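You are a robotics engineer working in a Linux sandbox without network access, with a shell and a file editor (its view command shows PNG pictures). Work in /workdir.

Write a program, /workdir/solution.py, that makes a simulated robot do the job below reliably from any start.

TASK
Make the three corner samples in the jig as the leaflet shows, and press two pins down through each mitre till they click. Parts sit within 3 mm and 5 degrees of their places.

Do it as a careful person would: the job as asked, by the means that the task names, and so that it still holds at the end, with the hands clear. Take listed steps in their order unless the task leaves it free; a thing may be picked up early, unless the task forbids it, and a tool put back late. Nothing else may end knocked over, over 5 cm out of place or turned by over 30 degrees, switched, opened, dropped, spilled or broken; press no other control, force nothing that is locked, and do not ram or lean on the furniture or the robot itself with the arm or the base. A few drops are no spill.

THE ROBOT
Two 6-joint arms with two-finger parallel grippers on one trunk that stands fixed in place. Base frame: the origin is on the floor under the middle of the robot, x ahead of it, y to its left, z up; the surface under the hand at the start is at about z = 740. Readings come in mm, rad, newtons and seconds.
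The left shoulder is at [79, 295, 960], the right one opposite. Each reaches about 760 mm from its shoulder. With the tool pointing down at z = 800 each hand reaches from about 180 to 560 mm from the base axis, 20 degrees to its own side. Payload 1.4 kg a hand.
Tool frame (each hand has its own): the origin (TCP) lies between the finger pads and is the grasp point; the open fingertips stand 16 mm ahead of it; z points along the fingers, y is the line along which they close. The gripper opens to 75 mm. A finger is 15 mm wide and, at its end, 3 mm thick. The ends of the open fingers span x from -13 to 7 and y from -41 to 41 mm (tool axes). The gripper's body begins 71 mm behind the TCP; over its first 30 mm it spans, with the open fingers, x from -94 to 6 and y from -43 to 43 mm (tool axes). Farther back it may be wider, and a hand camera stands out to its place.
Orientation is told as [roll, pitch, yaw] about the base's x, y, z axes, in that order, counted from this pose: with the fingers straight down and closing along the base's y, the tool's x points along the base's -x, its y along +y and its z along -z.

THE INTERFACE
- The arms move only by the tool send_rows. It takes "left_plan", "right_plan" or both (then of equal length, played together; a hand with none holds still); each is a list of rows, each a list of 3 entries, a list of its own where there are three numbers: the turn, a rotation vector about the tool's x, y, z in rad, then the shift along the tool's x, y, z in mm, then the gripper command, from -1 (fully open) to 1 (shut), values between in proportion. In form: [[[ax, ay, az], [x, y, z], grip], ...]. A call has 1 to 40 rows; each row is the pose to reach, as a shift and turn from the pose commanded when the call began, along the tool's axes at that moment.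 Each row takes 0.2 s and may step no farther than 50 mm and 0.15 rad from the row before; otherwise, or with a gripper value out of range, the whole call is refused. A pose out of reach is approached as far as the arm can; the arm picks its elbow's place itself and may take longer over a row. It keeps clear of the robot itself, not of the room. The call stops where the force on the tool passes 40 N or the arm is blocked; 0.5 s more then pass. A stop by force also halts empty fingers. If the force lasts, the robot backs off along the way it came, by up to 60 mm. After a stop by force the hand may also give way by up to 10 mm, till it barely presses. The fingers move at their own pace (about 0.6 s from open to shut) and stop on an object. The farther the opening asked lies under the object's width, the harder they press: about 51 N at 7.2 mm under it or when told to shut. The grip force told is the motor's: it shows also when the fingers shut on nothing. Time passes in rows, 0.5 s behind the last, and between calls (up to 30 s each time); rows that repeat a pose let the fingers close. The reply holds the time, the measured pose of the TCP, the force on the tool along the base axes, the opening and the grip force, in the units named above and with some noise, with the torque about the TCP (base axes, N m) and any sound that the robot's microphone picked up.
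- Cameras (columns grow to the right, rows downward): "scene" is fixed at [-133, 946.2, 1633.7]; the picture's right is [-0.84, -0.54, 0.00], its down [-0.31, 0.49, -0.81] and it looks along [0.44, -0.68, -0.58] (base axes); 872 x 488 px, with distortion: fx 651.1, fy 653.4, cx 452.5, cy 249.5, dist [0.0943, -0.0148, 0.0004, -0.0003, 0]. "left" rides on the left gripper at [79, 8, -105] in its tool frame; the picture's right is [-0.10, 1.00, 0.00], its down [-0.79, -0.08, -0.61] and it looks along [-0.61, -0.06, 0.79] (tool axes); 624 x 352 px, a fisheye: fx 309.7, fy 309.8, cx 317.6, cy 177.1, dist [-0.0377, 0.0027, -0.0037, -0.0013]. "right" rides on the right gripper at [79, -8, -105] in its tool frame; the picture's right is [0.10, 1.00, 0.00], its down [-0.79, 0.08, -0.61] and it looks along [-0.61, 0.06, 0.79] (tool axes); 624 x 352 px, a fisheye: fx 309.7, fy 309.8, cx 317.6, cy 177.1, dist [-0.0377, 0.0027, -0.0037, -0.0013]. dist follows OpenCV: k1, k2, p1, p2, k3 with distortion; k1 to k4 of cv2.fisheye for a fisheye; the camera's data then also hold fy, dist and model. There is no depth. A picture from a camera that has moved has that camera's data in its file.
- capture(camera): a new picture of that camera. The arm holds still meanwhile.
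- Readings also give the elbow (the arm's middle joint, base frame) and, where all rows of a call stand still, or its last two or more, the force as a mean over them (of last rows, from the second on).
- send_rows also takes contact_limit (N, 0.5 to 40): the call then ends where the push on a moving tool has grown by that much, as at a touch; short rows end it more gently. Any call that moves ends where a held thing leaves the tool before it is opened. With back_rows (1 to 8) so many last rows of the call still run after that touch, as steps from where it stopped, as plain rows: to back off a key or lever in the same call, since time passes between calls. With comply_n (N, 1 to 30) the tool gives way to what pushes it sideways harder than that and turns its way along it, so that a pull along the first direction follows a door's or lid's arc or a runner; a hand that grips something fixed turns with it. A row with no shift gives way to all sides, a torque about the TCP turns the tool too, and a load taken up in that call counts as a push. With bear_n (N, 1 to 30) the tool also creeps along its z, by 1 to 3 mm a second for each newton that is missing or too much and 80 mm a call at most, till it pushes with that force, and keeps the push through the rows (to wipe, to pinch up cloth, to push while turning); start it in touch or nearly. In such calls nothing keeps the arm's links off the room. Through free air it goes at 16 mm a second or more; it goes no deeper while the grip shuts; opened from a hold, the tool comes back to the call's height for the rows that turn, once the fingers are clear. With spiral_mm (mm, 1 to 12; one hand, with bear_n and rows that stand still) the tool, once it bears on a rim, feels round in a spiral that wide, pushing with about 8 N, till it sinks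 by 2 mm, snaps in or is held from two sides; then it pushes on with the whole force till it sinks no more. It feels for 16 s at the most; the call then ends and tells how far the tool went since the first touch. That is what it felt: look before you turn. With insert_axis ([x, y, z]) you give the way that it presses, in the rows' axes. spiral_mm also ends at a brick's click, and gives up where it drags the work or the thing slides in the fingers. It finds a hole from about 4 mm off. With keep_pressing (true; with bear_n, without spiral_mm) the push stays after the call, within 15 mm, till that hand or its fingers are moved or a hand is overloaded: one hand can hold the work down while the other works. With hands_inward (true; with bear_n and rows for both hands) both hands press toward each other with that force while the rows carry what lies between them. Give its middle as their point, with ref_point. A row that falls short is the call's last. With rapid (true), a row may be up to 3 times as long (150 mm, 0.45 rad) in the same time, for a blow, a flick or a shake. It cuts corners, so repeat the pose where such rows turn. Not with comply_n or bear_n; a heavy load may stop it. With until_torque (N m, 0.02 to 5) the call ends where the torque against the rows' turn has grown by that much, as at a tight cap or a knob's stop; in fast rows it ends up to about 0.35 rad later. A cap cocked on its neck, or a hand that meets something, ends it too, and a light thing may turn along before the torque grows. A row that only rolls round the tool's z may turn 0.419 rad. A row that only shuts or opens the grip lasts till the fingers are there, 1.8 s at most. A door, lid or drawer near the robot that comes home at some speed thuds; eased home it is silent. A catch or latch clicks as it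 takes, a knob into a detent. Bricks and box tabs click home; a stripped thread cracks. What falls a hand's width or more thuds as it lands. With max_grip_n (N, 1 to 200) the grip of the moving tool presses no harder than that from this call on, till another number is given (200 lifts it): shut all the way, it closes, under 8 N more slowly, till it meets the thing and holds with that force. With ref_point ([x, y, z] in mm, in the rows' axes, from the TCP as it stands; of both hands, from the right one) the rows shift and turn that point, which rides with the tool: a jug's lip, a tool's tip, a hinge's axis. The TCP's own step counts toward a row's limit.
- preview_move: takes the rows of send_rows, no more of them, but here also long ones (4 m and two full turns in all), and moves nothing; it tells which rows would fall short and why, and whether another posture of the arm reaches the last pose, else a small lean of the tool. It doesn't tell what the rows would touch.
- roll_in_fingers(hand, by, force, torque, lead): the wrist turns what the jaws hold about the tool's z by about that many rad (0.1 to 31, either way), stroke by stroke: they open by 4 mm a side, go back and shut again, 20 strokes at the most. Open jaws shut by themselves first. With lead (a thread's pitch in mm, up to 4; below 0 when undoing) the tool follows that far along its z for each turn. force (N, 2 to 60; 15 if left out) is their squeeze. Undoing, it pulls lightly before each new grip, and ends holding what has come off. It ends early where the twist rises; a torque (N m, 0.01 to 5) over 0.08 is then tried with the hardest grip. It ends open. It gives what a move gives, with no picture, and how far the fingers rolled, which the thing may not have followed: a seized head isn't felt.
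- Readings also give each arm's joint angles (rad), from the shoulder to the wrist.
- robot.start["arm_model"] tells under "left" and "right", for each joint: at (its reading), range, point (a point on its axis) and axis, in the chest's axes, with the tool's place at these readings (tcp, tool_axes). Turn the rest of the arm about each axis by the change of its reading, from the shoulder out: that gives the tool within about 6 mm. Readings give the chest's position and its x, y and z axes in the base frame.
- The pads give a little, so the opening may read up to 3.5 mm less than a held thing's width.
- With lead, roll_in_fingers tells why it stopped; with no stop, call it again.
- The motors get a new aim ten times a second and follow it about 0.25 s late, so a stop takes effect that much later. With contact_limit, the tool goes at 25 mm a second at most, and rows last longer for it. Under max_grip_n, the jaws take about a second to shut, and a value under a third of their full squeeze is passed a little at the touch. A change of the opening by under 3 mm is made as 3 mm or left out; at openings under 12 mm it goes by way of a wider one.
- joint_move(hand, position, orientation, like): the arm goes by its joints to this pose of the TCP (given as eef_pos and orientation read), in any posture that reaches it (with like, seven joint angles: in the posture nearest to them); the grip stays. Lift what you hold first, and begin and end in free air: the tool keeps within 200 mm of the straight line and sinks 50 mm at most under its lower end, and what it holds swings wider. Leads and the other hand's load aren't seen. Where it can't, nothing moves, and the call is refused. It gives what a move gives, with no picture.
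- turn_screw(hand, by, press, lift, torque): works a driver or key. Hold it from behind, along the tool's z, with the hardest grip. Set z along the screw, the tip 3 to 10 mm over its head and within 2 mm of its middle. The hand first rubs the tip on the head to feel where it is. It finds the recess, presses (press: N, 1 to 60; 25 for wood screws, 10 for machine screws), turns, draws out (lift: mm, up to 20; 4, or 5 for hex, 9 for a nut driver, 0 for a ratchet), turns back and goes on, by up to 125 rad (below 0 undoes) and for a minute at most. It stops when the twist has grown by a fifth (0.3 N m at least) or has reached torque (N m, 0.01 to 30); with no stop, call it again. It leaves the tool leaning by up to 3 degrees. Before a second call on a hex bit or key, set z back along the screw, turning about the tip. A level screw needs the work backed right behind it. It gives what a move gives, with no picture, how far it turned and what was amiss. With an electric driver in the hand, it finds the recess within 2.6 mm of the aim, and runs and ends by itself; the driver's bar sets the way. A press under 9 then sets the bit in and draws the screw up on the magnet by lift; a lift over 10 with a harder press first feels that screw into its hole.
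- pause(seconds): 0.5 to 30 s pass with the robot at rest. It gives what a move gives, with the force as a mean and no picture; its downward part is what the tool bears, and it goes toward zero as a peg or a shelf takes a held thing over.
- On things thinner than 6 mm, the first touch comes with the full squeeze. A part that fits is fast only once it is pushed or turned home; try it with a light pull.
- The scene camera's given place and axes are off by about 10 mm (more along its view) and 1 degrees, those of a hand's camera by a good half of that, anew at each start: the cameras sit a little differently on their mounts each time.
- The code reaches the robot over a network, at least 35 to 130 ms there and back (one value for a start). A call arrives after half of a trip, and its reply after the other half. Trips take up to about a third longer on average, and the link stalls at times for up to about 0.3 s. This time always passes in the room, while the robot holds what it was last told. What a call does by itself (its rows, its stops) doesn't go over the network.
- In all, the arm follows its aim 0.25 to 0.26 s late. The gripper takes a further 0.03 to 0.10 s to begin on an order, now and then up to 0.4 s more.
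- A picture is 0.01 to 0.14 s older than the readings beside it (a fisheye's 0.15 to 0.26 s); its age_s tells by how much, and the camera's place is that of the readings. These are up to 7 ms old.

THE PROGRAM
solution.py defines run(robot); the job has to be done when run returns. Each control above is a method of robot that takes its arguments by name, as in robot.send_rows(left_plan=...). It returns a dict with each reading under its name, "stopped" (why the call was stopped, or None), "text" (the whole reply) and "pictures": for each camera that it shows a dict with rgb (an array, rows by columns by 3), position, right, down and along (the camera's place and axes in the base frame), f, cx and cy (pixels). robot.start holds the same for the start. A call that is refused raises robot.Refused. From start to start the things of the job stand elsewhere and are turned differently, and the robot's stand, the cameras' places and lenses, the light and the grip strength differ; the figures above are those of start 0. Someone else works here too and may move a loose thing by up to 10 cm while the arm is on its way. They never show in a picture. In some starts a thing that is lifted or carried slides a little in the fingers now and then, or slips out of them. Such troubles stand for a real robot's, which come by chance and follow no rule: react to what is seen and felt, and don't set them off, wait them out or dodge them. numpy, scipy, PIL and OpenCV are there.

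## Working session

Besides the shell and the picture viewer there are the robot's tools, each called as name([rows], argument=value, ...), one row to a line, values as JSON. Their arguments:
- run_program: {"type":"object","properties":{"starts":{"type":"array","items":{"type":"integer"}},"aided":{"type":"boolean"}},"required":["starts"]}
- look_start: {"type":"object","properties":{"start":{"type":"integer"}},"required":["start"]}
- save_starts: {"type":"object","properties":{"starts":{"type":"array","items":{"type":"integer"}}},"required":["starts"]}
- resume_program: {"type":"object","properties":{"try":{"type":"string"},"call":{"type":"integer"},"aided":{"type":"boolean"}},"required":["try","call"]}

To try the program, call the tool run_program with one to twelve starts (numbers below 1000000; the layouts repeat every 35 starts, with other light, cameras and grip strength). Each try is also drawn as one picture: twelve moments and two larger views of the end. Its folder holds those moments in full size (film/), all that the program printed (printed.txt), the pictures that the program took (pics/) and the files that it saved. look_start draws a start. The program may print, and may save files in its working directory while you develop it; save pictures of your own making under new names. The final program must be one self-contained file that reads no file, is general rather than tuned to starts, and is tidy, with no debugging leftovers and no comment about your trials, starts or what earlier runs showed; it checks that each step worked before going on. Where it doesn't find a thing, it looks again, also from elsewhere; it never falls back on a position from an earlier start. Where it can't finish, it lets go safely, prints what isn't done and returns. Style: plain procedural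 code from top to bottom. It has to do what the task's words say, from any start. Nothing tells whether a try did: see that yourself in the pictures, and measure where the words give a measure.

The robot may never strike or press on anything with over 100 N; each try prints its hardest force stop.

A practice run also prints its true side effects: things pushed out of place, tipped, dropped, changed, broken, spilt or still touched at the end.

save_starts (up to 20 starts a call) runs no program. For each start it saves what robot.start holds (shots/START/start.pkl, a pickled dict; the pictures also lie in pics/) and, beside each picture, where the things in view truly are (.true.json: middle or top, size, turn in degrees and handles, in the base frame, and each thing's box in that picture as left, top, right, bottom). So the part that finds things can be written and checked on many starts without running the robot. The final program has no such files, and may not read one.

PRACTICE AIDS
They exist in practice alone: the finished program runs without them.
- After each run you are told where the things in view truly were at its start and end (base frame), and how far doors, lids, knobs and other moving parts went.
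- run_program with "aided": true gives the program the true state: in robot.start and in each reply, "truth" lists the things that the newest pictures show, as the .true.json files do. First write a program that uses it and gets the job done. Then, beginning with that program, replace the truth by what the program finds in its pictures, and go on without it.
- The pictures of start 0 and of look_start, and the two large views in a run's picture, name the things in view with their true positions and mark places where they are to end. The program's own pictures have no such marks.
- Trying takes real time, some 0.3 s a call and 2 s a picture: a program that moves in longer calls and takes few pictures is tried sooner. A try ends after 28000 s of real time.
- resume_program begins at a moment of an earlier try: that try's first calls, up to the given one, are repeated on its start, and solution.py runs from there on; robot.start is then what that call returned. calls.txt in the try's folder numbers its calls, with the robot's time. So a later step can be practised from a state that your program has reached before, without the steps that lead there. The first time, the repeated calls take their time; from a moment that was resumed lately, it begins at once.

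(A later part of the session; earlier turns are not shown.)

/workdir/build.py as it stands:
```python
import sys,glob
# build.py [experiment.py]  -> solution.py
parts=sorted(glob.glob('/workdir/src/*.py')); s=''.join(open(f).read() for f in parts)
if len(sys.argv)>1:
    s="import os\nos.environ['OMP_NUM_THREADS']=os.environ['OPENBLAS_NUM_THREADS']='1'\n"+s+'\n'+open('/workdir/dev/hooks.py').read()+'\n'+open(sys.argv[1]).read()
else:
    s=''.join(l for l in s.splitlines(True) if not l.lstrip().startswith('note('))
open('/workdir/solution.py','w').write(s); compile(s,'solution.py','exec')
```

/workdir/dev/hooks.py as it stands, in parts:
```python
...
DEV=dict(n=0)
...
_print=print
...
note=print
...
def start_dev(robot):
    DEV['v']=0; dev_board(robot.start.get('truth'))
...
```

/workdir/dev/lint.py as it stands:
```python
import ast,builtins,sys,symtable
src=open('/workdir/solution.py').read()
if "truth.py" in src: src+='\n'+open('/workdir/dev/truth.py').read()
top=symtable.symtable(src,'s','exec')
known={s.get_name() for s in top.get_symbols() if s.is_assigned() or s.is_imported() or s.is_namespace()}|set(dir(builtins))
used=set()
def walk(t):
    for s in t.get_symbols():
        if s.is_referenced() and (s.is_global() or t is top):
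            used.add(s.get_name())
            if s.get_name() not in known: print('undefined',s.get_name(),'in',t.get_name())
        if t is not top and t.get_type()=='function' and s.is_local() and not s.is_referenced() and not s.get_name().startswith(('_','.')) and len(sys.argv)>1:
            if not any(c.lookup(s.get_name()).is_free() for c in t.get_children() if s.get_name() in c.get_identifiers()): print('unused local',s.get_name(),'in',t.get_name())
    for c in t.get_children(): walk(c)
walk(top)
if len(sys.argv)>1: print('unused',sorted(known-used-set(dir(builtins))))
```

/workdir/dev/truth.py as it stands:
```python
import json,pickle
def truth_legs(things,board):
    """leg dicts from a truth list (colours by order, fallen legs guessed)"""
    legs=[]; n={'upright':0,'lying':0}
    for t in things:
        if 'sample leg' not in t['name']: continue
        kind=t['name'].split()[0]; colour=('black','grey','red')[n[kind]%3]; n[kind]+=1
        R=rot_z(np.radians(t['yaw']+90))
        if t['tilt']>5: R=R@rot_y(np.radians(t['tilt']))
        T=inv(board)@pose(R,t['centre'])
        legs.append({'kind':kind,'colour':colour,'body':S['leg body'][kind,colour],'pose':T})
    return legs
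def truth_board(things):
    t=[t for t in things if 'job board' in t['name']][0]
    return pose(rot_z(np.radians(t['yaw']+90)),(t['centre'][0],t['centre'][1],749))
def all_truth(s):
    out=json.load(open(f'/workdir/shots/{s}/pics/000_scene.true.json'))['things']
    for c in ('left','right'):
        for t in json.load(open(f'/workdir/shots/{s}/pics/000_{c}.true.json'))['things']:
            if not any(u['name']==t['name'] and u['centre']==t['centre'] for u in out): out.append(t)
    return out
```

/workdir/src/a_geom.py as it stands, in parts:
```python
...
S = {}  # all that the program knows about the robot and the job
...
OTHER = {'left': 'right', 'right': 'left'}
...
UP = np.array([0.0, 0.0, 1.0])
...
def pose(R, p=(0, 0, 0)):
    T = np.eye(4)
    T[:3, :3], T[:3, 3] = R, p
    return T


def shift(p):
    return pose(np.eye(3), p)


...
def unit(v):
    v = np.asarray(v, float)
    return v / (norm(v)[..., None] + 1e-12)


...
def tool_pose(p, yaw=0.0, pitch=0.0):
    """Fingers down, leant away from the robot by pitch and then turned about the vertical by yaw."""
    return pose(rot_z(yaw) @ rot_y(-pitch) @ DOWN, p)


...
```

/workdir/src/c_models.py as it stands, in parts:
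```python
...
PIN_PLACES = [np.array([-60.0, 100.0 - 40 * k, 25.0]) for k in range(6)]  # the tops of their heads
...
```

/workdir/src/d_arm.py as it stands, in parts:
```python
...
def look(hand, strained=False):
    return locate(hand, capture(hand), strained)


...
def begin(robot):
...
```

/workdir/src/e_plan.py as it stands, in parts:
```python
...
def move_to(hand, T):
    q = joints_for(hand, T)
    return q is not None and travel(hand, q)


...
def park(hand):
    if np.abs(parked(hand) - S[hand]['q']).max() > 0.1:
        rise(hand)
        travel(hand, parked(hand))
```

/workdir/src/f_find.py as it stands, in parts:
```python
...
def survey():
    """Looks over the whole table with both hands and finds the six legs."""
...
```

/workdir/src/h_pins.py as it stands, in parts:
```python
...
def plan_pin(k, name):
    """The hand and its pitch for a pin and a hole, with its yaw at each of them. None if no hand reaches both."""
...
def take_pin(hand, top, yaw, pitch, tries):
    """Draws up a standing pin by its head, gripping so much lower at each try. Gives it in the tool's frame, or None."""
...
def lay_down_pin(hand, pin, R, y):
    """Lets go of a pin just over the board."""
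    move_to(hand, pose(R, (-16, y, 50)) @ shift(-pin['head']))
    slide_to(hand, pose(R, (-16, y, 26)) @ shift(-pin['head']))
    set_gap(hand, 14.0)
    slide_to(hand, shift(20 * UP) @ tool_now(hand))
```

```bash
cd /workdir; awk '/^pin/{n++} n==1' runs/044_start362/log.txt | sed -E 's/ +/ /g' | grep -v "hole\|sink" | cut -c1-150 | head -60; awk '/^pin/{n++} n==2' runs/044_start366/log.txt | sed -E 's/ +/ /g' | grep -v "hole" | awk '/sink/{s=$0; next} {if(s)print s; s=""; print}' | cut -c1-110 | head -50
```

```text
pin ('red', 0) ('right', array([0.6 , 0.28, 0.43])) t 817 
 take -60.0 gap 2.4 [ 2.31 0.41 11.19]
 tip 112 [0.37 3.48] 36
 aimed 2 115 [-0.02 -0.07] | 
 dip 116 [-0.53 -0.03 -2.98] [0.5 0.2 0.1] | 
 dip 117 [-1.23 -0.22 -6.58] [ 0.5 -1.1 1. ] | 
 push 4 [-0.68 0.88 9.71] [-0.2 0. 4.2] 2.4 | 
 push 8 [-1.35 0.94 9.13] [-1.8 0.3 7. ] 2.4 | 
 push 12 [-1.45 1.18 7.37] [-1.6 -0.8 11.4] 2.4 | 
 after 129 7.371193458641699 | 
 aimed 1 131 [-0.02 0.1 ] | 
 dip 132 [0.89 0.28 8.58] [-0.4 -0.5 1.4] | 
 dip 133 [2.03 0.76 8.62] [-1.2 -0.2 2.4] | 
 pressed 133 False | 
 aimed 2 136 [-0.09 -0.02] | 
 dip 137 [1.39 0.58 8.65] [-0.8 0.2 1.4] | 
 dip 138 [2.3 0.89 8.63] [-1.8 0.8 2.2] | 
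 pressed 138 False | 
 aimed 1 140 [-0.23 -0.07] | 
 dip 141 [0.76 0.26 8.62] [ 0.3 -0.3 1.9] | 
 dip 142 [1.48 0.51 8.62] [-1. -0.9 1.9] | 
 pressed 142 False | 
 aimed 1 144 [ 0.23 -0.01] | 
 dip 145 [1.62 0.83 8.52] [-0.8 0.3 2.4] | 
 dip 146 [2.11 0.97 8.56] [-0.4 -1.1 2.2] | 
 pressed 146 False | 
 aimed 1 148 [-0.22 0.05] | 
 dip 149 [-0.56 -0.46 8.57] [-1.2 0.4 2.1] | 
 dip 150 [ 0.28 -0.21 8.6 ] [0. 0.4 1. ] | 
 pressed 150 False | 
 aimed 1 152 [0.24 0.05] | 
 dip 153 [1.87 0.82 7.2 ] [ 0.3 -0.1 1. ] | 
 dip 154 [2.62 1.07 5.18] [-0.5 -0.5 1.3] | 
 dip 155 [3.55 1.4 3.84] [-1.1 -0.7 0.9] | 
 pressed 155 False | 
 aimed 2 158 [0.15 0.13] | 
 dip 159 [ 0.04 -0.07 8.56] [-3.3 -0.3 1.9] | 
 dip 160 [2.62 0.88 8.43] [-1.2 -0.5 2.6] | 
 pressed 160 False | 
 aimed 2 163 [-0.01 -0.04] | 
 dip 164 [1.18 0.51 8.48] [ 0.4 -0.1 1.2] | 
 dip 165 [1.52 0.62 6.95] [-2.7 -1. 1.3] | 
 dip 166 [2.56 0.97 5.4 ] [-1.6 -0.1 1.2] | 
 pressed 166 False | 
pin ('grey', 0) ('left', array([ 0.5 , -0.15, -0.32])) t 796 
 take 20.0 gap 2.7 [ 1.96 0.2 11.57]
 tip 135 [-1.23 -0.88] 45
 aimed 2 138 [-0.31 -0.04] | [ 0.6 -1. 33. ] t3
 dip 139 [-0.15 0.37 -1.19] [2. 0. 1.4] | [-1.4 0. 25. ] t5
 dip 140 [-0.49 0.67 -2.74] [-3.9 1.8 0.5] | [-2.4 0. 25. ] t8
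 dip 141 [-0.39 1.11 -3.88] [0.2 0.5 2.8] | [-1.4 0. 25. ] t10
 sink 3 [ 0.27 1.31 20.81] [ 2.2 -1.6 1.9] | [-1.4 1. 25. ] t8
 tip 148 [-1.06 -0.16] 27
 aimed X 158 [0, 0]
 tip 160 [-1.8 1.19] 30
 aimed 7 168 [-0.69 0.09] | [-1.4 0. 31. ] t11
 dip 169 [ 0.06 0.58 -4.01] [2.8 0.3 3.1] | [-1.4 1. 24. ] t13
 sink 23 [-0.06 -0.07 18.16] [-3.3 0.6 0.9] | [-2.4 1. 24. ] t16
 tip 196 [-0.32 -1.31] 33
 aimed X 206 [0, 0]
 tip 208 [0.72 1.56] 42
 aimed 3 212 [0.27 0.07] | [-3.4 2. 37. ] t16
 dip 213 [-1.46 1.65 -6.72] [ 3.7 -1.1 3.7] | 
 sink 23 [-1.47 0.69 15.26] [ 1.5 -1.8 5.3] | 
 tip 240 [-0.08 -0.47] 44
 aimed 5 246 [0.21 0.47] | 
 dip 247 [-1.24 -1.38 -5.57] [-3.7 0.6 -1. ] | 
 sink 0 [-5.67 2.92 6.01] [ 3.3 -0.4 0.6] | 
 tip 251 [-0.08 -0.1 ] 54
 aimed X 261 [0, 0]
 tip 263 [ 0.2 -0.03] 46
 aimed 6 270 [-0.49 -0.07] | [-4.4 1. 43. ] t21
 dip 271 [ -3.19 1.39 -10.29] [-4.2 1.2 0.2] | 
 tip 273 [-0.04 0.11] 49
 aimed 4 278 [-0. 0.11] | 
 dip 279 [-1.88 1.79 -5.3 ] [1.9 0.5 0.5] | 
 sink 0 [-5.55 3.09 6.08] [ 3.4 -1.4 1.3] | 
 tip 283 [ 0.43 -0. ] 54
 aimed 3 287 [ 0.16 -0.26] | [-5.4 0. 39. ] t22
 dip 288 [-3.92 0.26 -7.47] [ 1.8 -0.5 0.6] | 
 sink 1 [-3.51 2.23 5.98] [-0.5 0.8 5.3] | 
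 tip 293 [0.96 0.27] 36
 aimed 2 296 [-0.09 0.05] | [-1.4 1. 39. ] t23
 dip 297 [ 0.52 1.15 -6.65] [ 0.7 -0.4 0.9] | [-4.4 2. 26. ] t27
 sink 0 [-7.27 2.43 6.09] [-0.5 -0.4 -0.5] | 
 tip 301 [-1.92 1.22] 45
 aimed 6 308 [-0.14 0.08] | 
 dip 309 [-0.59 -1.07 -3.62] [ 1.8 -0.6 0.5] | 
 dip 310 [-1.47 -0.82 -8.45] [-3. 1.4 -1.8] | 
 sink 0 [-5.28 2.38 6.19] [ 2.3 -0.7 1.2] | 
 tip 314 [0.33 0.31] 45
 aimed 5 320 [ 0.61 -0.44] | 
 dip 321 [-1. 0.61 -8.44] [-4.1 0.3 -1.5] | 
 sink 0 [-4.53 3.61 6.93] [ 4.3 -0.5 2. ] | 
```

```bash
cd /workdir; python ov.py 8 4 290,130,345,260 plain 044_start366:135,148,160,196,208,240,263,301
```

```text
(no output)
```

View /workdir/tmp/o.png

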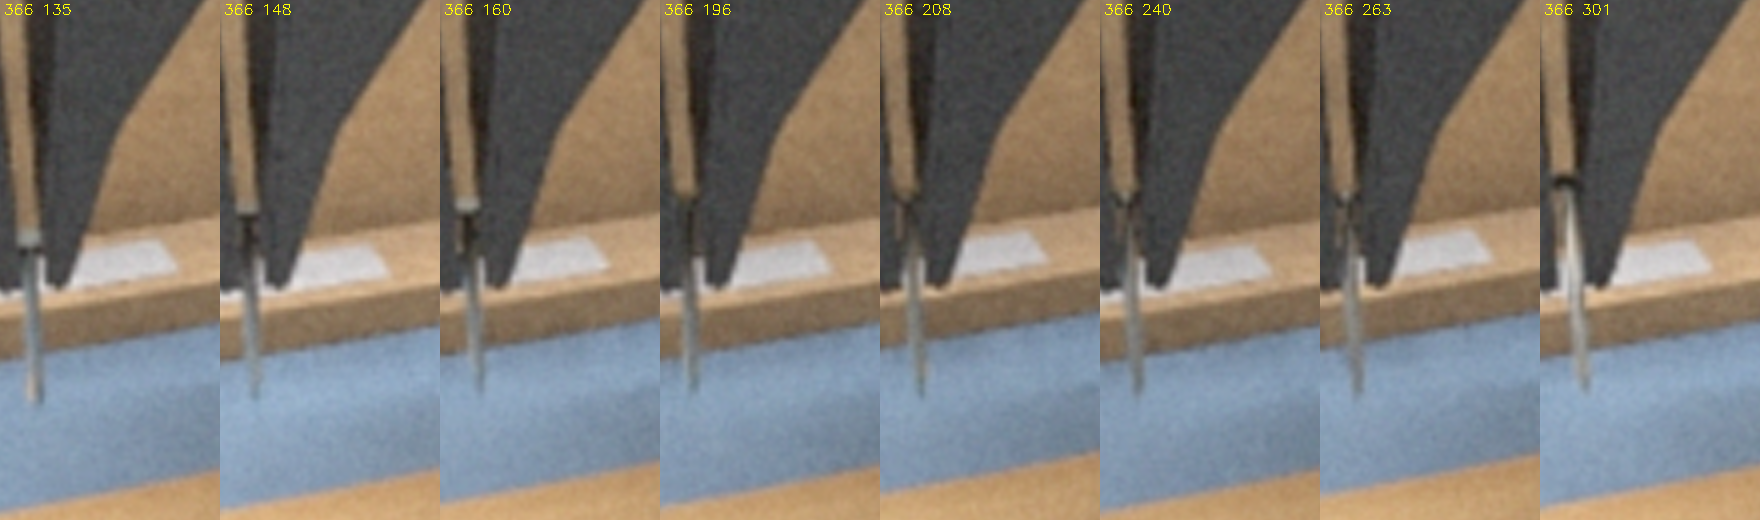

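```bash
cd /workdir; cat exp/e23.py; for s in 351 364 352 369; do echo == $s; awk '/^pin/{n++} n==6' runs/044_start$s/log.txt | sed -E 's/ +/ /g' | grep -v "hole" | awk '/F[a-zA-Z]* *in/{f=1} f' | cut -c1-100 | head -9; done; cat src/d_arm.py | sed -n 150,366p
```

```text
_run=run
def run(robot):
    start_dev(robot); t=time.time()
    try: _run(robot)
    except TimeoutError: _print('TIME CAP')
    except Exception:
        import traceback; _print('CRASH',traceback.format_exc()[-500:])
    finally:
        save_state(); save_sends(); _print('seated',[int(l['seated']) for l in S['legs']],'pinned',len(S['pinned']),'t %.0f'%S['reply']['clock'],'pics',DEV['n'],'cpu %.0f real %.0f'%(time.process_time(),time.time()-t))
# whole job, with the last pin let go once

DEV['cap']=2150
_land,_see_tip=land,see_tip
def let_go(hand,how):
    DEV['dropped']=True; note('FORCED DROP',how,'t %.0f'%S['reply']['clock']); set_gap(hand,9.0); set_gap(hand,0.0)
def kind(): return int(abs(S['robot'].start['left_eef_pos'][0]*10))%3
def due(): return len(S['pinned'])==5 and not DEV.get('dropped') and S['reply']['clock']<1650
def land(hand,point,name,height,level):
    if due() and level==0 and kind()==0:
        slide_to(hand,shift((-3,1,0))@tool_now(hand)); p=_land(hand,point,name,height,level); let_go(hand,'on top'); return p
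    p=_land(hand,point,name,height,level)
    if due() and level==0 and kind()==1 and p[2]<-1.3: let_go(hand,'in hole')
    return p
def see_tip(hand,pin,picture):
    r=_see_tip(hand,pin,picture)
    if due() and kind()==2: let_go(hand,'inspect')
    return r
== 351
== 364
== 352
== 369
        if best['score'] > 0.42 or best['due'] < 25:
            break
    picture['located'] = best['score'] > 0.36 and best['due'] > 25
    if picture['located'] and not strained:
        learn_error(hand, best['pose'], axes @ np.linalg.inv(best['gained'] / 8 + firmness(50, 50, 50, 0.2, 0.2, 0.2)) @ axes.T)
    picture['fit'], picture['hand'] = best, hand
    picture['tool'] = best['pose'] if picture['located'] else expected
    picture['pose'] = picture['tool'] @ mount
    return picture


def look(hand, strained=False):
    return locate(hand, capture(hand), strained)


def find_mount(hand, picture):
    """How the camera truly sits on its gripper, from the fingers' outlines in its picture."""
    def views(mount):
        return [(picture, seen_from(mount, hand_items(EYE, S[hand]['gap'])), (0, 1))]

    told, fits = inv(forward(hand, S[hand]['q'])) @ picture['told'], []
    for step in sorted(grid([0, -6, 6], [0, -5, 5], [0, -6, 6]).tolist(), key=np.linalg.norm):
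        fits.append(refine(shift(step) @ told, views, firmness(3.5, 3.5, 6.5, 0.006, 0.006, 0.006), (30, 16, 8, 4, 3)))
        if fits[-1]['score'] > 0.44:
            break
    return max(fits, key=lambda fit: fit['score'])['pose']


def find_board(pictures):
    """The board's pose in the base frame, roughly, from where the hands' cameras see its blue and its wood."""
    spots, seen = [], []
    for hand, picture in pictures.items():
        uv = grid(np.arange(6, 620, 9.0), np.arange(4, 350, 9.0))
        rays = pixel_rays(picture, uv)
        down = rays @ picture['told'][:3, :3].T
        use = in_frame(picture, uv) & (down[:, 2] < -0.35)
        use &= cast(seen_from(S[hand]['mount'], hand_items(EYE, S[hand]['gap'])), rays)[1] < 0
        eye = picture['told'][:3, 3]
        spots.append((eye + down[use] * (755 - eye[2]) / down[use, 2:])[:, :2])
        logs = np.log(sample(picture['soft'], uv[use]) + 10)
        seen.append(np.c_[sample(blueness(picture), uv[use]), np.clip((logs[:, 0] - logs[:, 2] - 0.3) / 0.15, 0, 1)])
    spots, seen = np.vstack(spots), np.vstack(seen)
    cells = grid(np.arange(-500, 501, 5.0), np.arange(-700, 701, 5.0), [3.0])
    wood = np.any([((cells > low) & (cells < high)).all(1) for body in (S['board body'], S['jig body'])
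                   for low, high in zip(body['low'], body['high'])], 0)
    blue = (np.abs(cells[:, :2]) < [165, 430]).all(1) & ~wood
    behind_jig = (np.abs(cells[:, :2] - [160, 0]) < [60, 230]).all(1)
    due = np.c_[np.where(blue, 1, -1), np.where(wood, 3, -3 * blue)] * ~behind_jig[:, None]
    due = cv2.GaussianBlur(due.reshape(201, 281, 2).astype(np.float32), (0, 0), 1.5)
    best = np.array([480.0, 0.0, 0.0])
    for reach, counts in (((220, 360, 0.3), (23, 31, 7)), ((24, 30, 0.06), (7, 7, 7))):
        tries = best + grid(*[np.linspace(-r, r, n) for r, n in zip(reach, counts)])
        scores = [(sample(due, (((spots - (x, y)) @ rot_z(yaw)[:2, :2] + (500, 700)) / 5)[:, ::-1]) * seen).sum()
                  for x, y, yaw in tries]
        best = tries[np.argmax(scores)]
    return pose(rot_z(best[2]), (best[0], best[1], 749))


# ---------------------------------------------------------------- moving the arms

STIFFNESS = np.array([80.0, 80.0, 80.0, 11.0, 11.0, 11.0])  # N m per rad
PLAY = np.array([33, 7, 1, 5, 13, 5]) * 1e-4  # a motor turns this far to either side before its link follows
LEAST_SLIP = np.array([0.002, 0.005, 0.005, 0.005, 0.004, 0.004])
SLIP_SPREAD = np.array([0.0014, 0.003, 0.004, 0.0035, 0.0022, 0.0023])


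def friction_lead(hand, ways, q=None):
    """How far each joint's aim has to lead for the joint to slide one way (1 or -1), or to rest at ease (0)."""
    load = abs(gravity_torques(hand, S[hand]['q'] if q is None else q)[1])
    return np.array([0, -2, -2, 0, 0, 0]) * 1e-3 + ways * np.array([8, 5.5 + 1.1 * load, 8, 10.3, 11, 7.2]) * 1e-3


def take_readings(reply):
    S['reply'] = listen(reply)
    for hand in HANDS:
        arm = S[hand]
        T = pose(Rotation.from_euler('xyz', reply[hand + '_orientation']).as_matrix() @ DOWN, reply[hand + '_eef_pos'])
        q = np.delete(reply[hand + '_joint angles'], 2)
        scale = np.array([1 / 0.08] * 3 + [1 / 0.0004] * 3)  # the pose is told more finely than the joints are
        A = np.vstack([jacobian(hand, q) * scale[:, None], np.eye(6) / 0.0005])
        q = q + np.linalg.lstsq(A, np.r_[offset(T, forward(hand, q)) * scale, np.zeros(6)], rcond=None)[0]
        arm['q'] = np.clip(arm.get('q', q), q - PLAY, q + PLAY)
        arm['play'] = (q - arm['q']) / PLAY
        if arm.get('gap', 75) > 1:
            arm['shut at'] = arm['q']
        arm['gap'] = reply[hand + '_finger_gap']
        arm['force'] = np.array(reply.get(hand + '_mean force') or reply[hand + '_ft_force'])
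        arm.setdefault('aim', arm['q'])


def rows_for(hand, aims):
    back, grip = inv(forward(hand, S[hand]['aim'])), 1 - S[hand]['opening'] / 37.5
    steps = [untwist(back @ forward(hand, q)) for q in aims]
    return [[step[3:].tolist(), step[:3].tolist(), grip] for step in steps]


def send(hand, aims, **options):
    """Sends joint aims, one a row where they lie near enough together. Tells whether all of them ran."""
    aims = np.clip(aims, JOINT_LOW - [0, 0, 0.1, 0, 0, 0], JOINT_HIGH)
    aims = [q for a, b in zip([S[hand]['aim'], *aims], aims) for q in between(hand, a, b, 45, 0.14)]
    for k in range(0, len(aims), 40):
        part = aims[k:k + 40]
        reply = S['robot'].send_rows(**{hand + '_plan': rows_for(hand, part)}, **options)
        S[hand]['aim'] = part[-1]
        take_readings(reply)
        if reply['stopped'] or 'short' in reply['text'] or 'out of reach' in reply['text']:
            note('  STOP', hand, reply['stopped'], extra(), tool_now(hand)[:3, 3])
            S[hand].update(aim=S[hand]['q'], stopped=True)
            return False
    return True


def between(hand, a, b, step, turn=0.11):
    """Evenly spaced joint angles after a, up to b."""
    probes = [forward(hand, q) for q in np.linspace(a, b, 5)]
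    moves = np.array([offset(y, x) for x, y in zip(probes, probes[1:])])
    n = int(np.ceil(4 * max(norm(moves[:, :3]).max() / step, norm(moves[:, 3:]).max() / turn, 1e-6)))
    return list(np.linspace(a, b, n + 1)[1:])


def follow(hand, path, extra=0.0):
    """Runs through joint angles, with each joint's aim leading by its friction's lag, and comes to rest."""
    arm = S[hand]
    lead, last, aims = friction_lead(hand, 0), arm['q'], []
    for q in path:
        moving = np.abs(q - last) > 0.0015
        lead = np.where(moving, friction_lead(hand, np.sign(q - last), q), lead)
        last = np.where(moving, q, last)
        aims.append(last + lead + extra)
    return send(hand, aims + aims[-1:])


def jump(hand, q):
    """Goes to joint angles by the robot's own joint move."""
    T = forward(hand, q)
    try:
        reply = S['robot'].joint_move(hand=hand, position=T[:3, 3].tolist(), like=np.insert(q, 2, 0).tolist(),
                                      orientation=Rotation.from_matrix(T[:3, :3] @ DOWN).as_euler('xyz').tolist())
    except S['robot'].Refused:
        note('  REFUSED', sys.exc_info()[1])
        send(hand, [q])
        return
    take_readings(reply)
    note('  STOP jump', hand, reply['stopped']) if reply['stopped'] else None
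    S[hand].update(aim=S[hand]['q'] if reply['stopped'] else q, stopped=bool(reply['stopped']))


def ease(hand):
    """Takes the strain off all joints."""
    send(hand, [S[hand]['q'] + friction_lead(hand, 0)])


def rest(hand):
    """Eases an arm in free air. Rows only add to the last aim, so their errors add up; a joint move sets the aim anew."""
    jump(hand, S[hand]['q'] + friction_lead(hand, 0))


def set_gap(hand, opening, **options):
    S[hand]['opening'] = opening
    return send(hand, [S[hand]['aim']] * 4, **options)


def line(hand, goal, step=10.0):
    """Joint angles along the straight way from the tool's present pose to the goal; None if part is out of reach."""
    start = tool_now(hand)
    way = offset(goal, start)
    n = int(np.ceil(max(norm(way[:3]) / step, norm(way[3:]) / 0.06, 1e-6)))
    path = [joints_for(hand, nudged(start, way * k / n)) for k in range(1, n + 1)]
    return None if any(q is None for q in path) else path


def board_jacobian(hand, point):
    return np.kron(np.eye(2), S['board'][:3, :3].T) @ jacobian(hand, S[hand]['q'], point)


def settle(hand, goal, point, within, tries, slope=UP):
    """Brings a point of the tool to where it is with the tool at goal, within (across the slope, in height, in turn).

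    The joints stick and slip, so each try moves only those that promise most and leaves the others at ease.
    """
    arm, urge, metric = S[hand], np.zeros(6), np.eye(6)
    metric[:2, 2] = -slope[:2]
    metric /= np.repeat(within, (2, 1, 3))[:, None]
    choices = grid(*[(False, True)] * 6)[1:]
    for _ in range(tries):
        miss = metric @ offset(goal @ shift(point), tool_now(hand) @ shift(point))
        if max(norm(miss[:2]), abs(miss[2]), norm(miss[3:])) < 1:
            break
        J = metric @ board_jacobian(hand, point)
        steps = np.linalg.solve((J.T @ J) * choices[:, None] * choices[..., None] + np.eye(6), ((J.T @ miss) * choices)[..., None])[..., 0]
        steps = np.sign(steps) * np.maximum(np.abs(steps), LEAST_SLIP) * choices
        step = steps[np.argmin(norm(miss - steps @ J.T) ** 2 + choices @ (norm(J.T) * SLIP_SPREAD) ** 2)]
        before = arm['q']
        urge = np.where(urge * step > 0, urge, 0)
        send(hand, [before + step + friction_lead(hand, np.sign(step)) + urge])
        urge = np.where((arm['q'] - before) * step < 0.35 * step ** 2, urge + np.sign(step) * 0.6 * LEAST_SLIP, 0)


def begin(robot):
    S.clear()
    S.update(robot=robot, jig=EYE, leaflet=shift((215, 0, 0)), pins=list(PIN_PLACES), seeking=True, pinned=[],
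             failed=[], clicked=False)
    build_models()
    S['legs'] = [{'kind': kind, 'colour': colour, 'body': S['leg body'][kind, colour], 'pose': None, 'seated': False,
                  'last seen': None} for kind in LEG_AXES for colour in LEG_COLOURS]
    S['holes'] = {(colour, k): np.array([JIG_X, STATION_Y[colour] + y, SAMPLE_TOP])
                  for k, y in enumerate(HOLES_Y) for colour in LEG_COLOURS}
    for hand in HANDS:
        S[hand] = {'seen': [], 'holds': None, 'opening': 75.0, 'stopped': False}
    take_readings(robot.start)
    pictures = {hand: prepared(robot.start['pictures'][hand]) for hand in HANDS}
    for hand, picture in pictures.items():
        S[hand]['mount'], S[hand]['lens'] = find_mount(hand, picture), picture
        S[hand]['open view'] = open_view(hand)
    S['board'] = find_board(pictures)
    for hand, picture in pictures.items():
        locate(hand, picture)
```

```bash
cd /workdir; for s in 351 364 352 369; do echo == $s; sed -E 's/ +/ /g' runs/044_start$s/log.txt | grep -v "^ hole" | grep -B2 -A7 FORCED | cut -c1-100 ; done; sed -n 1,105p src/c_models.py | grep -n -i "pin\|hole\|SAMPLE" | cut -c1-220; grep -n "def leading" -A8 src/g_legs.py; grep -n "def blueness" -A6 src/*.py; grep -n "max_grip" src/*.py
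```

```text
== 351
 aimed 3 293 [-0.12 0.31] | [ 2.6 -3. 30. ] t3
 dip 294 [-0.16 0.06 -7.05] [-1.6 1. -1.1] | [-0.4 -1. 18. ] t4
FORCED DROP in hole t 1566
 sink 0 [ 0.16 -0.63 15.92] [-1. -0.9 2.4] | [ 1.6 -1. 17. ] t8
 sink 1 [-0.16 -0.58 15.81] [-2.1 -0.1 3.3] | [ 1.6 -1. 16. ] t7
 sink 2 [ 0.33 -0.91 15.69] [-2.5 0.5 4.6] | [ 1.6 -1. 16. ] t7
 sink 3 [-0.17 -0.68 15.68] [ 1.7 -1.6 2.7] | [ 1.6 -1. 16. ] t7
 sink 4 [-0.18 -0.99 15.61] [-1.8 0.9 3.2] | [ 1.6 -1. 16. ] t7
 sink 5 [ 0.12 -0.89 15.6 ] [-3.2 0.9 3.4] | [ 1.6 -1. 16. ] t8
 sink 6 [-0.14 -0.77 15.6 ] [1.4 0.3 2.8] | [ 1.6 -1. 16. ] t7
== 364
 dip 308 [-0.77 -0.34 -1.29] [ 0.3 -0.5 0.4] | 
 dip 309 [-1.37 -0.28 -4.55] [-1.1 -0.3 0.8] | 
FORCED DROP in hole t 1605
 sink 0 [-0.53 -0.5 17.38] [ 3.1 -0.8 3. ] | 
 sink 1 [-0.4 -0.63 17.31] [-2.9 -1. 3.3] | 
 sink 2 [ 0.64 -0.68 17.15] [-4.5 0.8 1.9] | 
 sink 3 [ 0.21 -0.65 17.14] [1.8 0.1 3.5] | 
 sink 4 [-0.39 -0.89 17.14] [-2.4 1.7 2.4] | 
 sink 5 [ 0.52 -0.81 15.76] [-1. -0.6 3.4] | 
 sink 6 [-0.26 -0.33 15.5 ] [ 1.7 -1.1 2.8] | 
== 352
 dip 262 [-1.08 0.82 -1.83] [-0.7 -0.5 -0.2] | [-1.4 0. 24. ] t3
 dip 263 [-1.54 1.11 -6.91] [-1.8 1.6 0.6] | [-2.4 0. 18. ] t4
FORCED DROP in hole t 1377
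 sink 0 [-0.61 1.07 15.16] [ 2.1 -0.7 3. ] | [-0.4 0. 16. ] t3
 sink 1 [-0.63 1.29 14.94] [-2.5 0.2 3.1] | [-0.4 0. 16. ] t3
 sink 2 [-0.39 1.49 14.9 ] [-2.3 0.7 3.3] | [-0.4 0. 16. ] t3
 sink 3 [-0.4 1.57 14.87] [ 0.6 -0.1 3.4] | [-0.4 0. 16. ] t3
 sink 4 [-0.37 1.41 14.92] [-1.5 1.9 2.5] | [-0.4 0. 16. ] t4
 sink 5 [-0.21 1.5 12.98] [-0.3 -0.2 3. ] | [-0.4 0. 14. ] t4
 push 4 [-0.35 1.41 12.66] [ 0.8 -0.3 3.4] 2.7 | [-0.4 0. 14. ] t4 
== 369
 aimed 1 214 [-0.01 0.03] | [ 2.6 -1. 30. ] t2
 dip 215 [-1.9 1.04 -5.4 ] [-1.1 0.7 -0.3] | [-0.4 1. 20. ] t3
FORCED DROP in hole t 915
 sink 0 [-1.05 0.94 16.93] [ 1.5 -0.8 2.8] | [ 1.6 0. 17. ] t6
 sink 1 [-1.04 0.94 16.3 ] [ 1.2 -0.6 5.8] | [ 1.6 0. 16. ] t6
 sink 2 [-0.92 0.91 16.28] [-3.5 1.9 4.7] | [ 1.6 0. 16. ] t6
 sink 3 [-0.98 1.15 16.29] [ 1.1 -2.3 3.8] | [ 1.6 0. 16. ] t6
 sink 4 [-0.98 0.93 16.28] [-1. 1.6 2.6] | [ 1.6 0. 16. ] t6
 sink 5 [-0.78 0.94 16.3 ] [-3.2 0.1 2.9] | [ 1.6 0. 16. ] t6
 sink 6 [-1.03 0.99 16.28] [ 2.1 -1.5 3.6] | [ 1.6 0. 16. ] t6
10:POCKET_RIM, CHANNEL_RIM, SAMPLE_TOP = 56.4, 98.7, 111.5
11:HOLES_Y = (43.0, 34.0)  # along a lying leg, from its middle
12:PIN_PLACES = [np.array([-60.0, 100.0 - 40 * k, 25.0]) for k in range(6)]  # the tops of their heads
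13:PIN_LENGTH = 25.0
72:    middle = (JIG_X, y + 35, SAMPLE_TOP - 50) if leg['kind'] == 'upright' else (JIG_X, y, SAMPLE_TOP - 15)
91:    S['pin body'] = make_body([(box(-2, 2, -2, 2, -PIN_LENGTH, 0), 'hand')])
102:def leading(hand, point, force):
103-    """How far the joints' aims have to lead for a point of the tool to push with that force."""
104-    return board_jacobian(hand, point)[:3].T @ force / STIFFNESS * 1.13e-3
105-
106-
107-def shake(hand, point, miss, force):
108-    """Presses a point of the tool down lightly and urges it to all sides with a force, most of all against its miss."""
109-    arm = S[hand]
110-    sink = np.linalg.solve(board_jacobian(hand, point), [0, 0, -1, 0, 0, 0]) * [0, 1, 1, 0, 0, 0]
src/d_arm.py:95:def blueness(picture):
src/d_arm.py-96-    """About 1 where the picture has the board's colour, about -1 elsewhere."""
src/d_arm.py-97-    logs = np.log(picture['soft'] + 10)
src/d_arm.py-98-    blue = logs[..., 2] - logs[..., 1]
src/d_arm.py-99-    return np.clip((blue - np.percentile(blue[logs.mean(2) > 4], 93) + 0.14) / 0.06, -1, 1).astype(np.float32)
src/d_arm.py-100-
src/d_arm.py-101-
src/i_loose.py:232:        set_gap(hand, 0.0, max_grip_n=force)
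```

```bash
cd /workdir; cp -r src src_bak42; cat exp/full.py; cat exp/e22.py | head -30; sed -n 215,296p src/i_loose.py; grep -n "^def move_to" -A32 src/e_plan.py; sed -n 1,45p src/c_models.py | cut -c1-200
```

```text
_run=run
def run(robot):
    start_dev(robot); t=time.time()
    try: _run(robot)
    except TimeoutError: _print('TIME CAP')
    except Exception:
        import traceback; _print('CRASH',traceback.format_exc()[-500:])
    finally:
        save_state(); save_sends(); _print('seated',[int(l['seated']) for l in S['legs']],'pinned',len(S['pinned']),'t %.0f'%S['reply']['clock'],'pics',DEV['n'],'cpu %.0f real %.0f'%(time.process_time(),time.time()-t))
# lets pins go at various places, takes them up again and stands them
_obstacles=obstacles
def obstacles(without=None):
    legs=S['legs']; S['legs']=legs+[dict(l,pose=seat(l)) for l in legs]
    try: return _obstacles(without)
    finally: S['legs']=legs
def run(robot):
    start_dev(robot); begin(robot); survey()
    rng=np.random.default_rng(int(abs(robot.start['left_eef_pos'][0]*1e3+robot.start['right_eef_pos'][1]*10)))
    from_left = sorted(S['holes'], key=lambda name: -S['holes'][name][1]); res=[]
    try:
      for k in rng.permutation([0,5,2])[:3]:
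        name=from_left[k]; plan=plan_pin(k,name); DEV['hole']=name
        if plan is None or S['reply']['clock']>480: continue
        hand,pitch,pick_yaw,yaw=plan; park(OTHER[hand])
        pin=take_pin(hand,S['pins'][k],pick_yaw,pitch,(0,1)); S['pins'][k]=None; DEV['light']=rng.random()<0.5
        if not pin: continue
        f=rng.uniform(0,0.8); a=PIN_PLACES[k]+(0,0,50); b=S['holes'][name]+(0,0,20); at=a+f*(b-a); at[2]+=30*np.sin(f*np.pi)
        move_to(hand,tool_pose(at,yaw,pitch)@shift(-pin['tip'])); set_gap(hand,14.0); set_gap(hand,0.0)
        note('DROP',k,at,hand,'pitch %.2f'%pitch,'t %.0f'%S['reply']['clock'])
        note('light',DEV['light']); pin=retake_pin(hand,name,PIN_PLACES[k][1],yaw,pitch); set_gap(hand,S[hand]['opening'],max_grip_n=200); res.append(int(bool(pin)))
        if pin:
            R=tool_pose(UP,pick_yaw,pitch)[:3,:3]; before=pin['tip'].copy()
            inspect_pin(hand,pin,R,PIN_PLACES[k][1])
            note('RESULT',S[hand]['gap'],'head',pin['head'],'tip',before,'->',pin['tip'],loose_truth(None,DEV['T'],pin),'t %.0f'%S['reply']['clock'])
            R=upright_turn(hand,pin,name,pick_yaw,pitch); move_to(hand,pose(R,(-20,PIN_PLACES[k][1],60))@shift(-pin['tip'])); look(hand)
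            note('UPRIGHT',loose_truth(None,DEV['T'],pin))
            move_to(hand,tool_pose((-120,160*SIDE[hand],130),0,0.2)); set_gap(hand,14.0)
    finally:
        save_state(); _print(res,'t %.0f'%S['reply']['clock'],'pics',DEV['n'])
    return None


def grip_fallen_pin(hand, found, grip):
    """Shuts the fingers slowly on a fallen pin with their tips on the ground, and lifts it. Gives it in the tool's frame."""
    R, pad, S[hand]['opening'] = grip['turn'], grip['pad'], grip['opening']
    move_to(hand, pose(R, grip_spot(found, grip['along']) + 25 * UP) @ shift(-pad))
    found.update(refit_pin(found['pictures'] + [look(hand)], found, (0.5,)))
    spot = grip_spot(found, grip['along'])
    slide_to(hand, pose(R, spot + 7 * UP) @ shift(-pad))
    height = aim_over(hand, pad, R, lambda picture: spot) or apply(tool_now(hand), pad)[2] - spot[2]
    dip(hand, pad, height + (5 if pad[2] > 12.5 else 0))
    if grip['opening'] > 10:
        set_gap(hand, 7.0)
    tool = look(hand, True)['tool']
    note('   down', DEV['n'], apply(tool, pad) - spot, pad, S[hand]['gap'], S[hand]['force'], loose_truth(found))
    for force in (7, 200):
        set_gap(hand, 0.0, max_grip_n=force)
    head, shank = apply(inv(tool), spot) * (1, 0, 1), found['shank'] @ tool[:3, :3]
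    note('   shut', S[hand]['gap'], S['reply'][hand + '_finger_force'], head, shank)
    ease(hand)
    slide_to(hand, shift(20 * UP) @ tool_now(hand), 5)
    return {'head': head, 'tip': head + PIN_LENGTH * shank, 'doubt': np.zeros((3, 3))}


def leaning_pose(pin, foot, lean, pitch, length=PIN_LENGTH):
    """The pose of a pitched tool whose pin leans away from the robot over a foot."""
    head = foot + (length * np.sin(lean), 0, max(PIN_LENGTH * np.cos(lean), 4.5))
    return tool_pose(head, 0, pitch) @ shift(-pin['head'])


def plan_swing(hand, pin, foot, lie, pitch):
    """The pin's first lean and the tool's first and last pitch for standing it up over a foot, or None."""
    world, pitches, side = obstacles(), grid(np.arange(-0.4, 0.85, 0.1), np.arange(0, 0.95, 0.1)), np.sign(lie - pitch)
    for first, last in pitches[np.argsort(np.abs(lie - pitches[:, 0]) + 2 * np.abs(pitch - pitches[:, 1]))]:
        lean = side * max(side * (lie - first), 1.05)  # the board flattens a steeper pin, so that its tip is sure to be low
        tools = [leaning_pose(pin, foot, *state) for state in ((lean, first, 29), (lean, first), (0.5 * side, first), (0, last))]
        tools.append(shift((-30 * max(side, 0), 0, 30)) @ tools[2])  # where the arm aims to push
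        if all(fits(hand, world, shift(-1.3 * UP) @ T, 3) for T in tools):
            return lean, first, last
    return None


def stand_pin(hand, pin, y, pitch):
    """Turns a pin between the pads till it hangs straight down from a tool of about that pitch.

    Its tip is set against the strip's side, and its head is pushed up over the tip, step by step.
    """
    lie = np.arctan2(*(pin['tip'] - pin['head'])[::2])
    side = np.sign(lie - pitch)
    foot = np.array([STRIP_X + side * (STRIP_HALF + 0.6), y, 2.0])
    plan = abs(lie - pitch) > 0.15 and plan_swing(hand, pin, foot, lie, pitch)
    if not plan:
        return
    (lean, now, last), push, went = plan, 0.0, True
    move_to(hand, shift(20 * UP) @ leaning_pose(pin, foot, lean, now, 29))
    look(hand)
    slide_to(hand, leaning_pose(pin, foot, lean, now, 29), 5)
    settle(hand, leaning_pose(pin, foot, lean, now, 26), pin['head'], (1.5, 1, 0.03), 4)
    note('   swing', DEV['n'], 'lie %.2f first %.2f last %.2f' % (lie, now, last), loose_truth(None, tool_now(hand), pin))
    for step in range(16):
        before, goal = lean, side * max(side * lean - 0.22 * (step > 0), 0)
        now += np.clip(last - now, -0.2, 0.2) * (abs(lean) < 0.6 or not went)
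        force = np.array([-np.clip(3.5 * np.sin(goal) + side * push, -8, 8), 0, 0])
        went = follow(hand, [joints_toward(hand, leaning_pose(pin, foot, goal, now))] * 2, leading(hand, pin['head'], force))
        tool = look(hand, True)['tool']
        away = np.clip(side * (apply(tool, pin['head'])[0] - foot[0]) / (PIN_LENGTH - 0.7), -1, 1)
        lean = side * min(np.arcsin(away), side * before + 0.08, 1.45)
        note('    lean %.2f pitch %.2f' % (lean, now), force[0].round(1), apply(tool, pin['head']) - foot, S[hand]['force'], S[hand]['gap'], loose_truth(None, tool, pin)[:30])
        if side * lean < 0.1 and abs(last - now) < 0.01 or not holds_pin(hand):
            break
        push = push + 1 if step and side * (before - lean) < 0.06 and side * lean > 0.1 else 0.6 * push
    across = (pin['tip'] - pin['head'])[1] / 2
    lean *= 1.8 if side * lean < 0 else 1  # past upright it turns about the strip's edge
    way = np.array([-np.sin(lean), 0, -np.cos(lean)]) @ tool[:3, :3] * (1, 0, 1)
    pin['tip'] = pin['head'] + (0, across, 0) + np.sqrt(PIN_LENGTH ** 2 - across ** 2) * unit(way)
    note('   swung', DEV['n'], loose_truth(None, tool, pin))
    ease(hand)
    slide_to(hand, shift((4 * side, 0, 20)) @ tool_now(hand), 5)


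def recover_pin(hand, place, y, pitch):
344:def move_to(hand, T):
345-    q = joints_for(hand, T)
346-    return q is not None and travel(hand, q)
347-
348-
349-def slide_to(hand, T, step=10.0):
350-    path = line(hand, T, step)
351-    return path is not None and follow(hand, path)
352-
353-
354-def rise(hand):
355-    """Takes the hand up over the highest leg, while one is sought and might stand anywhere."""
356-    low = 150 - tool_now(hand)[2, 3]
357-    if low > 15 and S['seeking']:
358-        follow(hand, between(hand, S[hand]['q'], raised(hand, S[hand]['q'], low), 20))
359-
360-
361-def parked(hand):
362-    return inverse(hand, tool_pose((250, 430 * SIDE[hand], 1020), 0.5 * SIDE[hand]))
363-
364-
365-def park(hand):
366-    if np.abs(parked(hand) - S[hand]['q']).max() > 0.1:
367-        rise(hand)
368-        travel(hand, parked(hand))


# ---------------------------------------------------------------- the things of the job

LEG_COLOURS = ('red', 'grey', 'black')
STATION_Y = {'red': -125.0, 'grey': 0.0, 'black': 125.0}
BEADS = {'red': 'gold', 'grey': 'grey', 'black': 'silver'}
LEG_AXES = {'upright': [0, 1, 2], 'lying': [0, 2, 1]}  # the axes along its thickness, its width and its length
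JIG_X = 60.4
POCKET_RIM, CHANNEL_RIM, SAMPLE_TOP = 56.4, 98.7, 111.5
HOLES_Y = (43.0, 34.0)  # along a lying leg, from its middle
PIN_PLACES = [np.array([-60.0, 100.0 - 40 * k, 25.0]) for k in range(6)]  # the tops of their heads
PIN_LENGTH = 25.0


def wall(axis, a0, a1, inner, outer, z0, z1):
    """A wall along an axis, with a lead-in on its inner side."""
    lead = inner + 2.1 * np.sign(outer - inner)
    return prism(axis, a0, a1, [(inner, z0), (outer, z0), (outer, z1), (lead, z1), (inner, z1 - 2.3)])


def board_body():
    wood = [box(-71.8, -47.6, -112.2, 112.2, 0, 11.6)]
    for x, inward in ((6.1, 1), (114.4, -1)):
        for s in (1, -1):
            wood += [box(x, x + 30.3 * inward, 204.2 * s, 198.9 * s, 0, 5.7),
                     box(x, x + 5.3 * inward, 198.9 * s, 173.9 * s, 0, 5.7)]
    for x, y in ((-90, 300), (-5, 370), (80, 335)):
        for s in (1, -1):
            wood += [wall(0, x - 17.4, x + 17.4, y + 15.1 * s, y + 23.1 * s, 0, 21.8),
                     wall(1, y - 15.1, y + 15.1, x + 9.4 * s, x + 17.4 * s, 0, 21.8),
                     wall(1, -368.2, -290.5, x + 0.4 + 9.4 * s, x + 0.4 + 17.4 * s, 0, 24.7)]
        wood += [wall(0, x - 9, x + 9.8, -360.2, -368.2, 0, 24.7), box(x - 9, x + 9.8, -360.2, -290.5, 0, 7.1),
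                 box(x + 2.3, x + 9.8, -360.2, -290.5, 7.1, 13.4)]
    flat = [(box(-164.5, 164.5, -429.6, 429.6, -9, 0), 'blue'), (box(-215, 420, -440, 440, -40, -9), 'green')]
    return make_body(flat + [(corners, 'wood') for corners in wood])


def jig_body():
    x, half, outer = JIG_X, 9.43, 17.4
    wood, patches = [box(15.5, 104.7, -194.9, 194.9, 0, 11.4)], []
    for colour, y in STATION_Y.items():
        wood += [wall(0, x - outer, x + outer, y + 50.3, y + 58.2, 11.4, POCKET_RIM),
                 box(x - outer, x + outer, y - 57.9, y + 19.7, 11.4, 81.4),
                 box(x + 1.95, x + half, y - 50, y + 19.7, 81.4, 87.3),
```

```bash
cd /workdir; cat > exp/e24.py <<'E'
# pictures of a held pin before various blue places
def run(robot):
    start_dev(robot); begin(robot); survey(); n=0
    from_left = sorted(S['holes'], key=lambda name: -S['holes'][name][1])
    for k in (0,4,2):
        name=from_left[k]; plan=plan_pin(k,name)
        if plan is None: continue
        hand,pitch,pick_yaw,yaw=plan; park(OTHER[hand]); DEV['tag']=''
        pin=take_pin(hand,S['pins'][k],pick_yaw,pitch,(0,1)); S['pins'][k]=None; y=PIN_PLACES[k][1]
        if not pin: continue
        for x,dp,dist in ((-8,0,85),(-8,-0.3,70),(-118,0,60),(-118,-0.25,60),(-118,-0.5,60),(-118,0.2,70)):
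            R=tool_pose(UP,pick_yaw,pitch+dp)[:3,:3]; middle=(pin['head']+pin['tip'])/2
            ray=R@unit(middle-S[hand]['mount'][:3,3]); at=np.array([x,y+50*ray[1],0])-dist*ray
            DEV['tag']=dict(k=k,x=x,dp=dp,pitch=pitch,head=pin['head'],tip=pin['tip'])
            if move_to(hand,pose(R,at)@shift(-middle)): look(hand); n+=1
            else: note('no reach',x,dp)
        DEV['tag']=''
        lay_down_pin(hand,pin,tool_pose(UP,pick_yaw,pitch)[:3,:3],y)
    _print(n,'t %.0f'%S['reply']['clock'])
E
python build.py exp/e24.py; python dev/lint.py | tail -3
```

```text
(no output)
```

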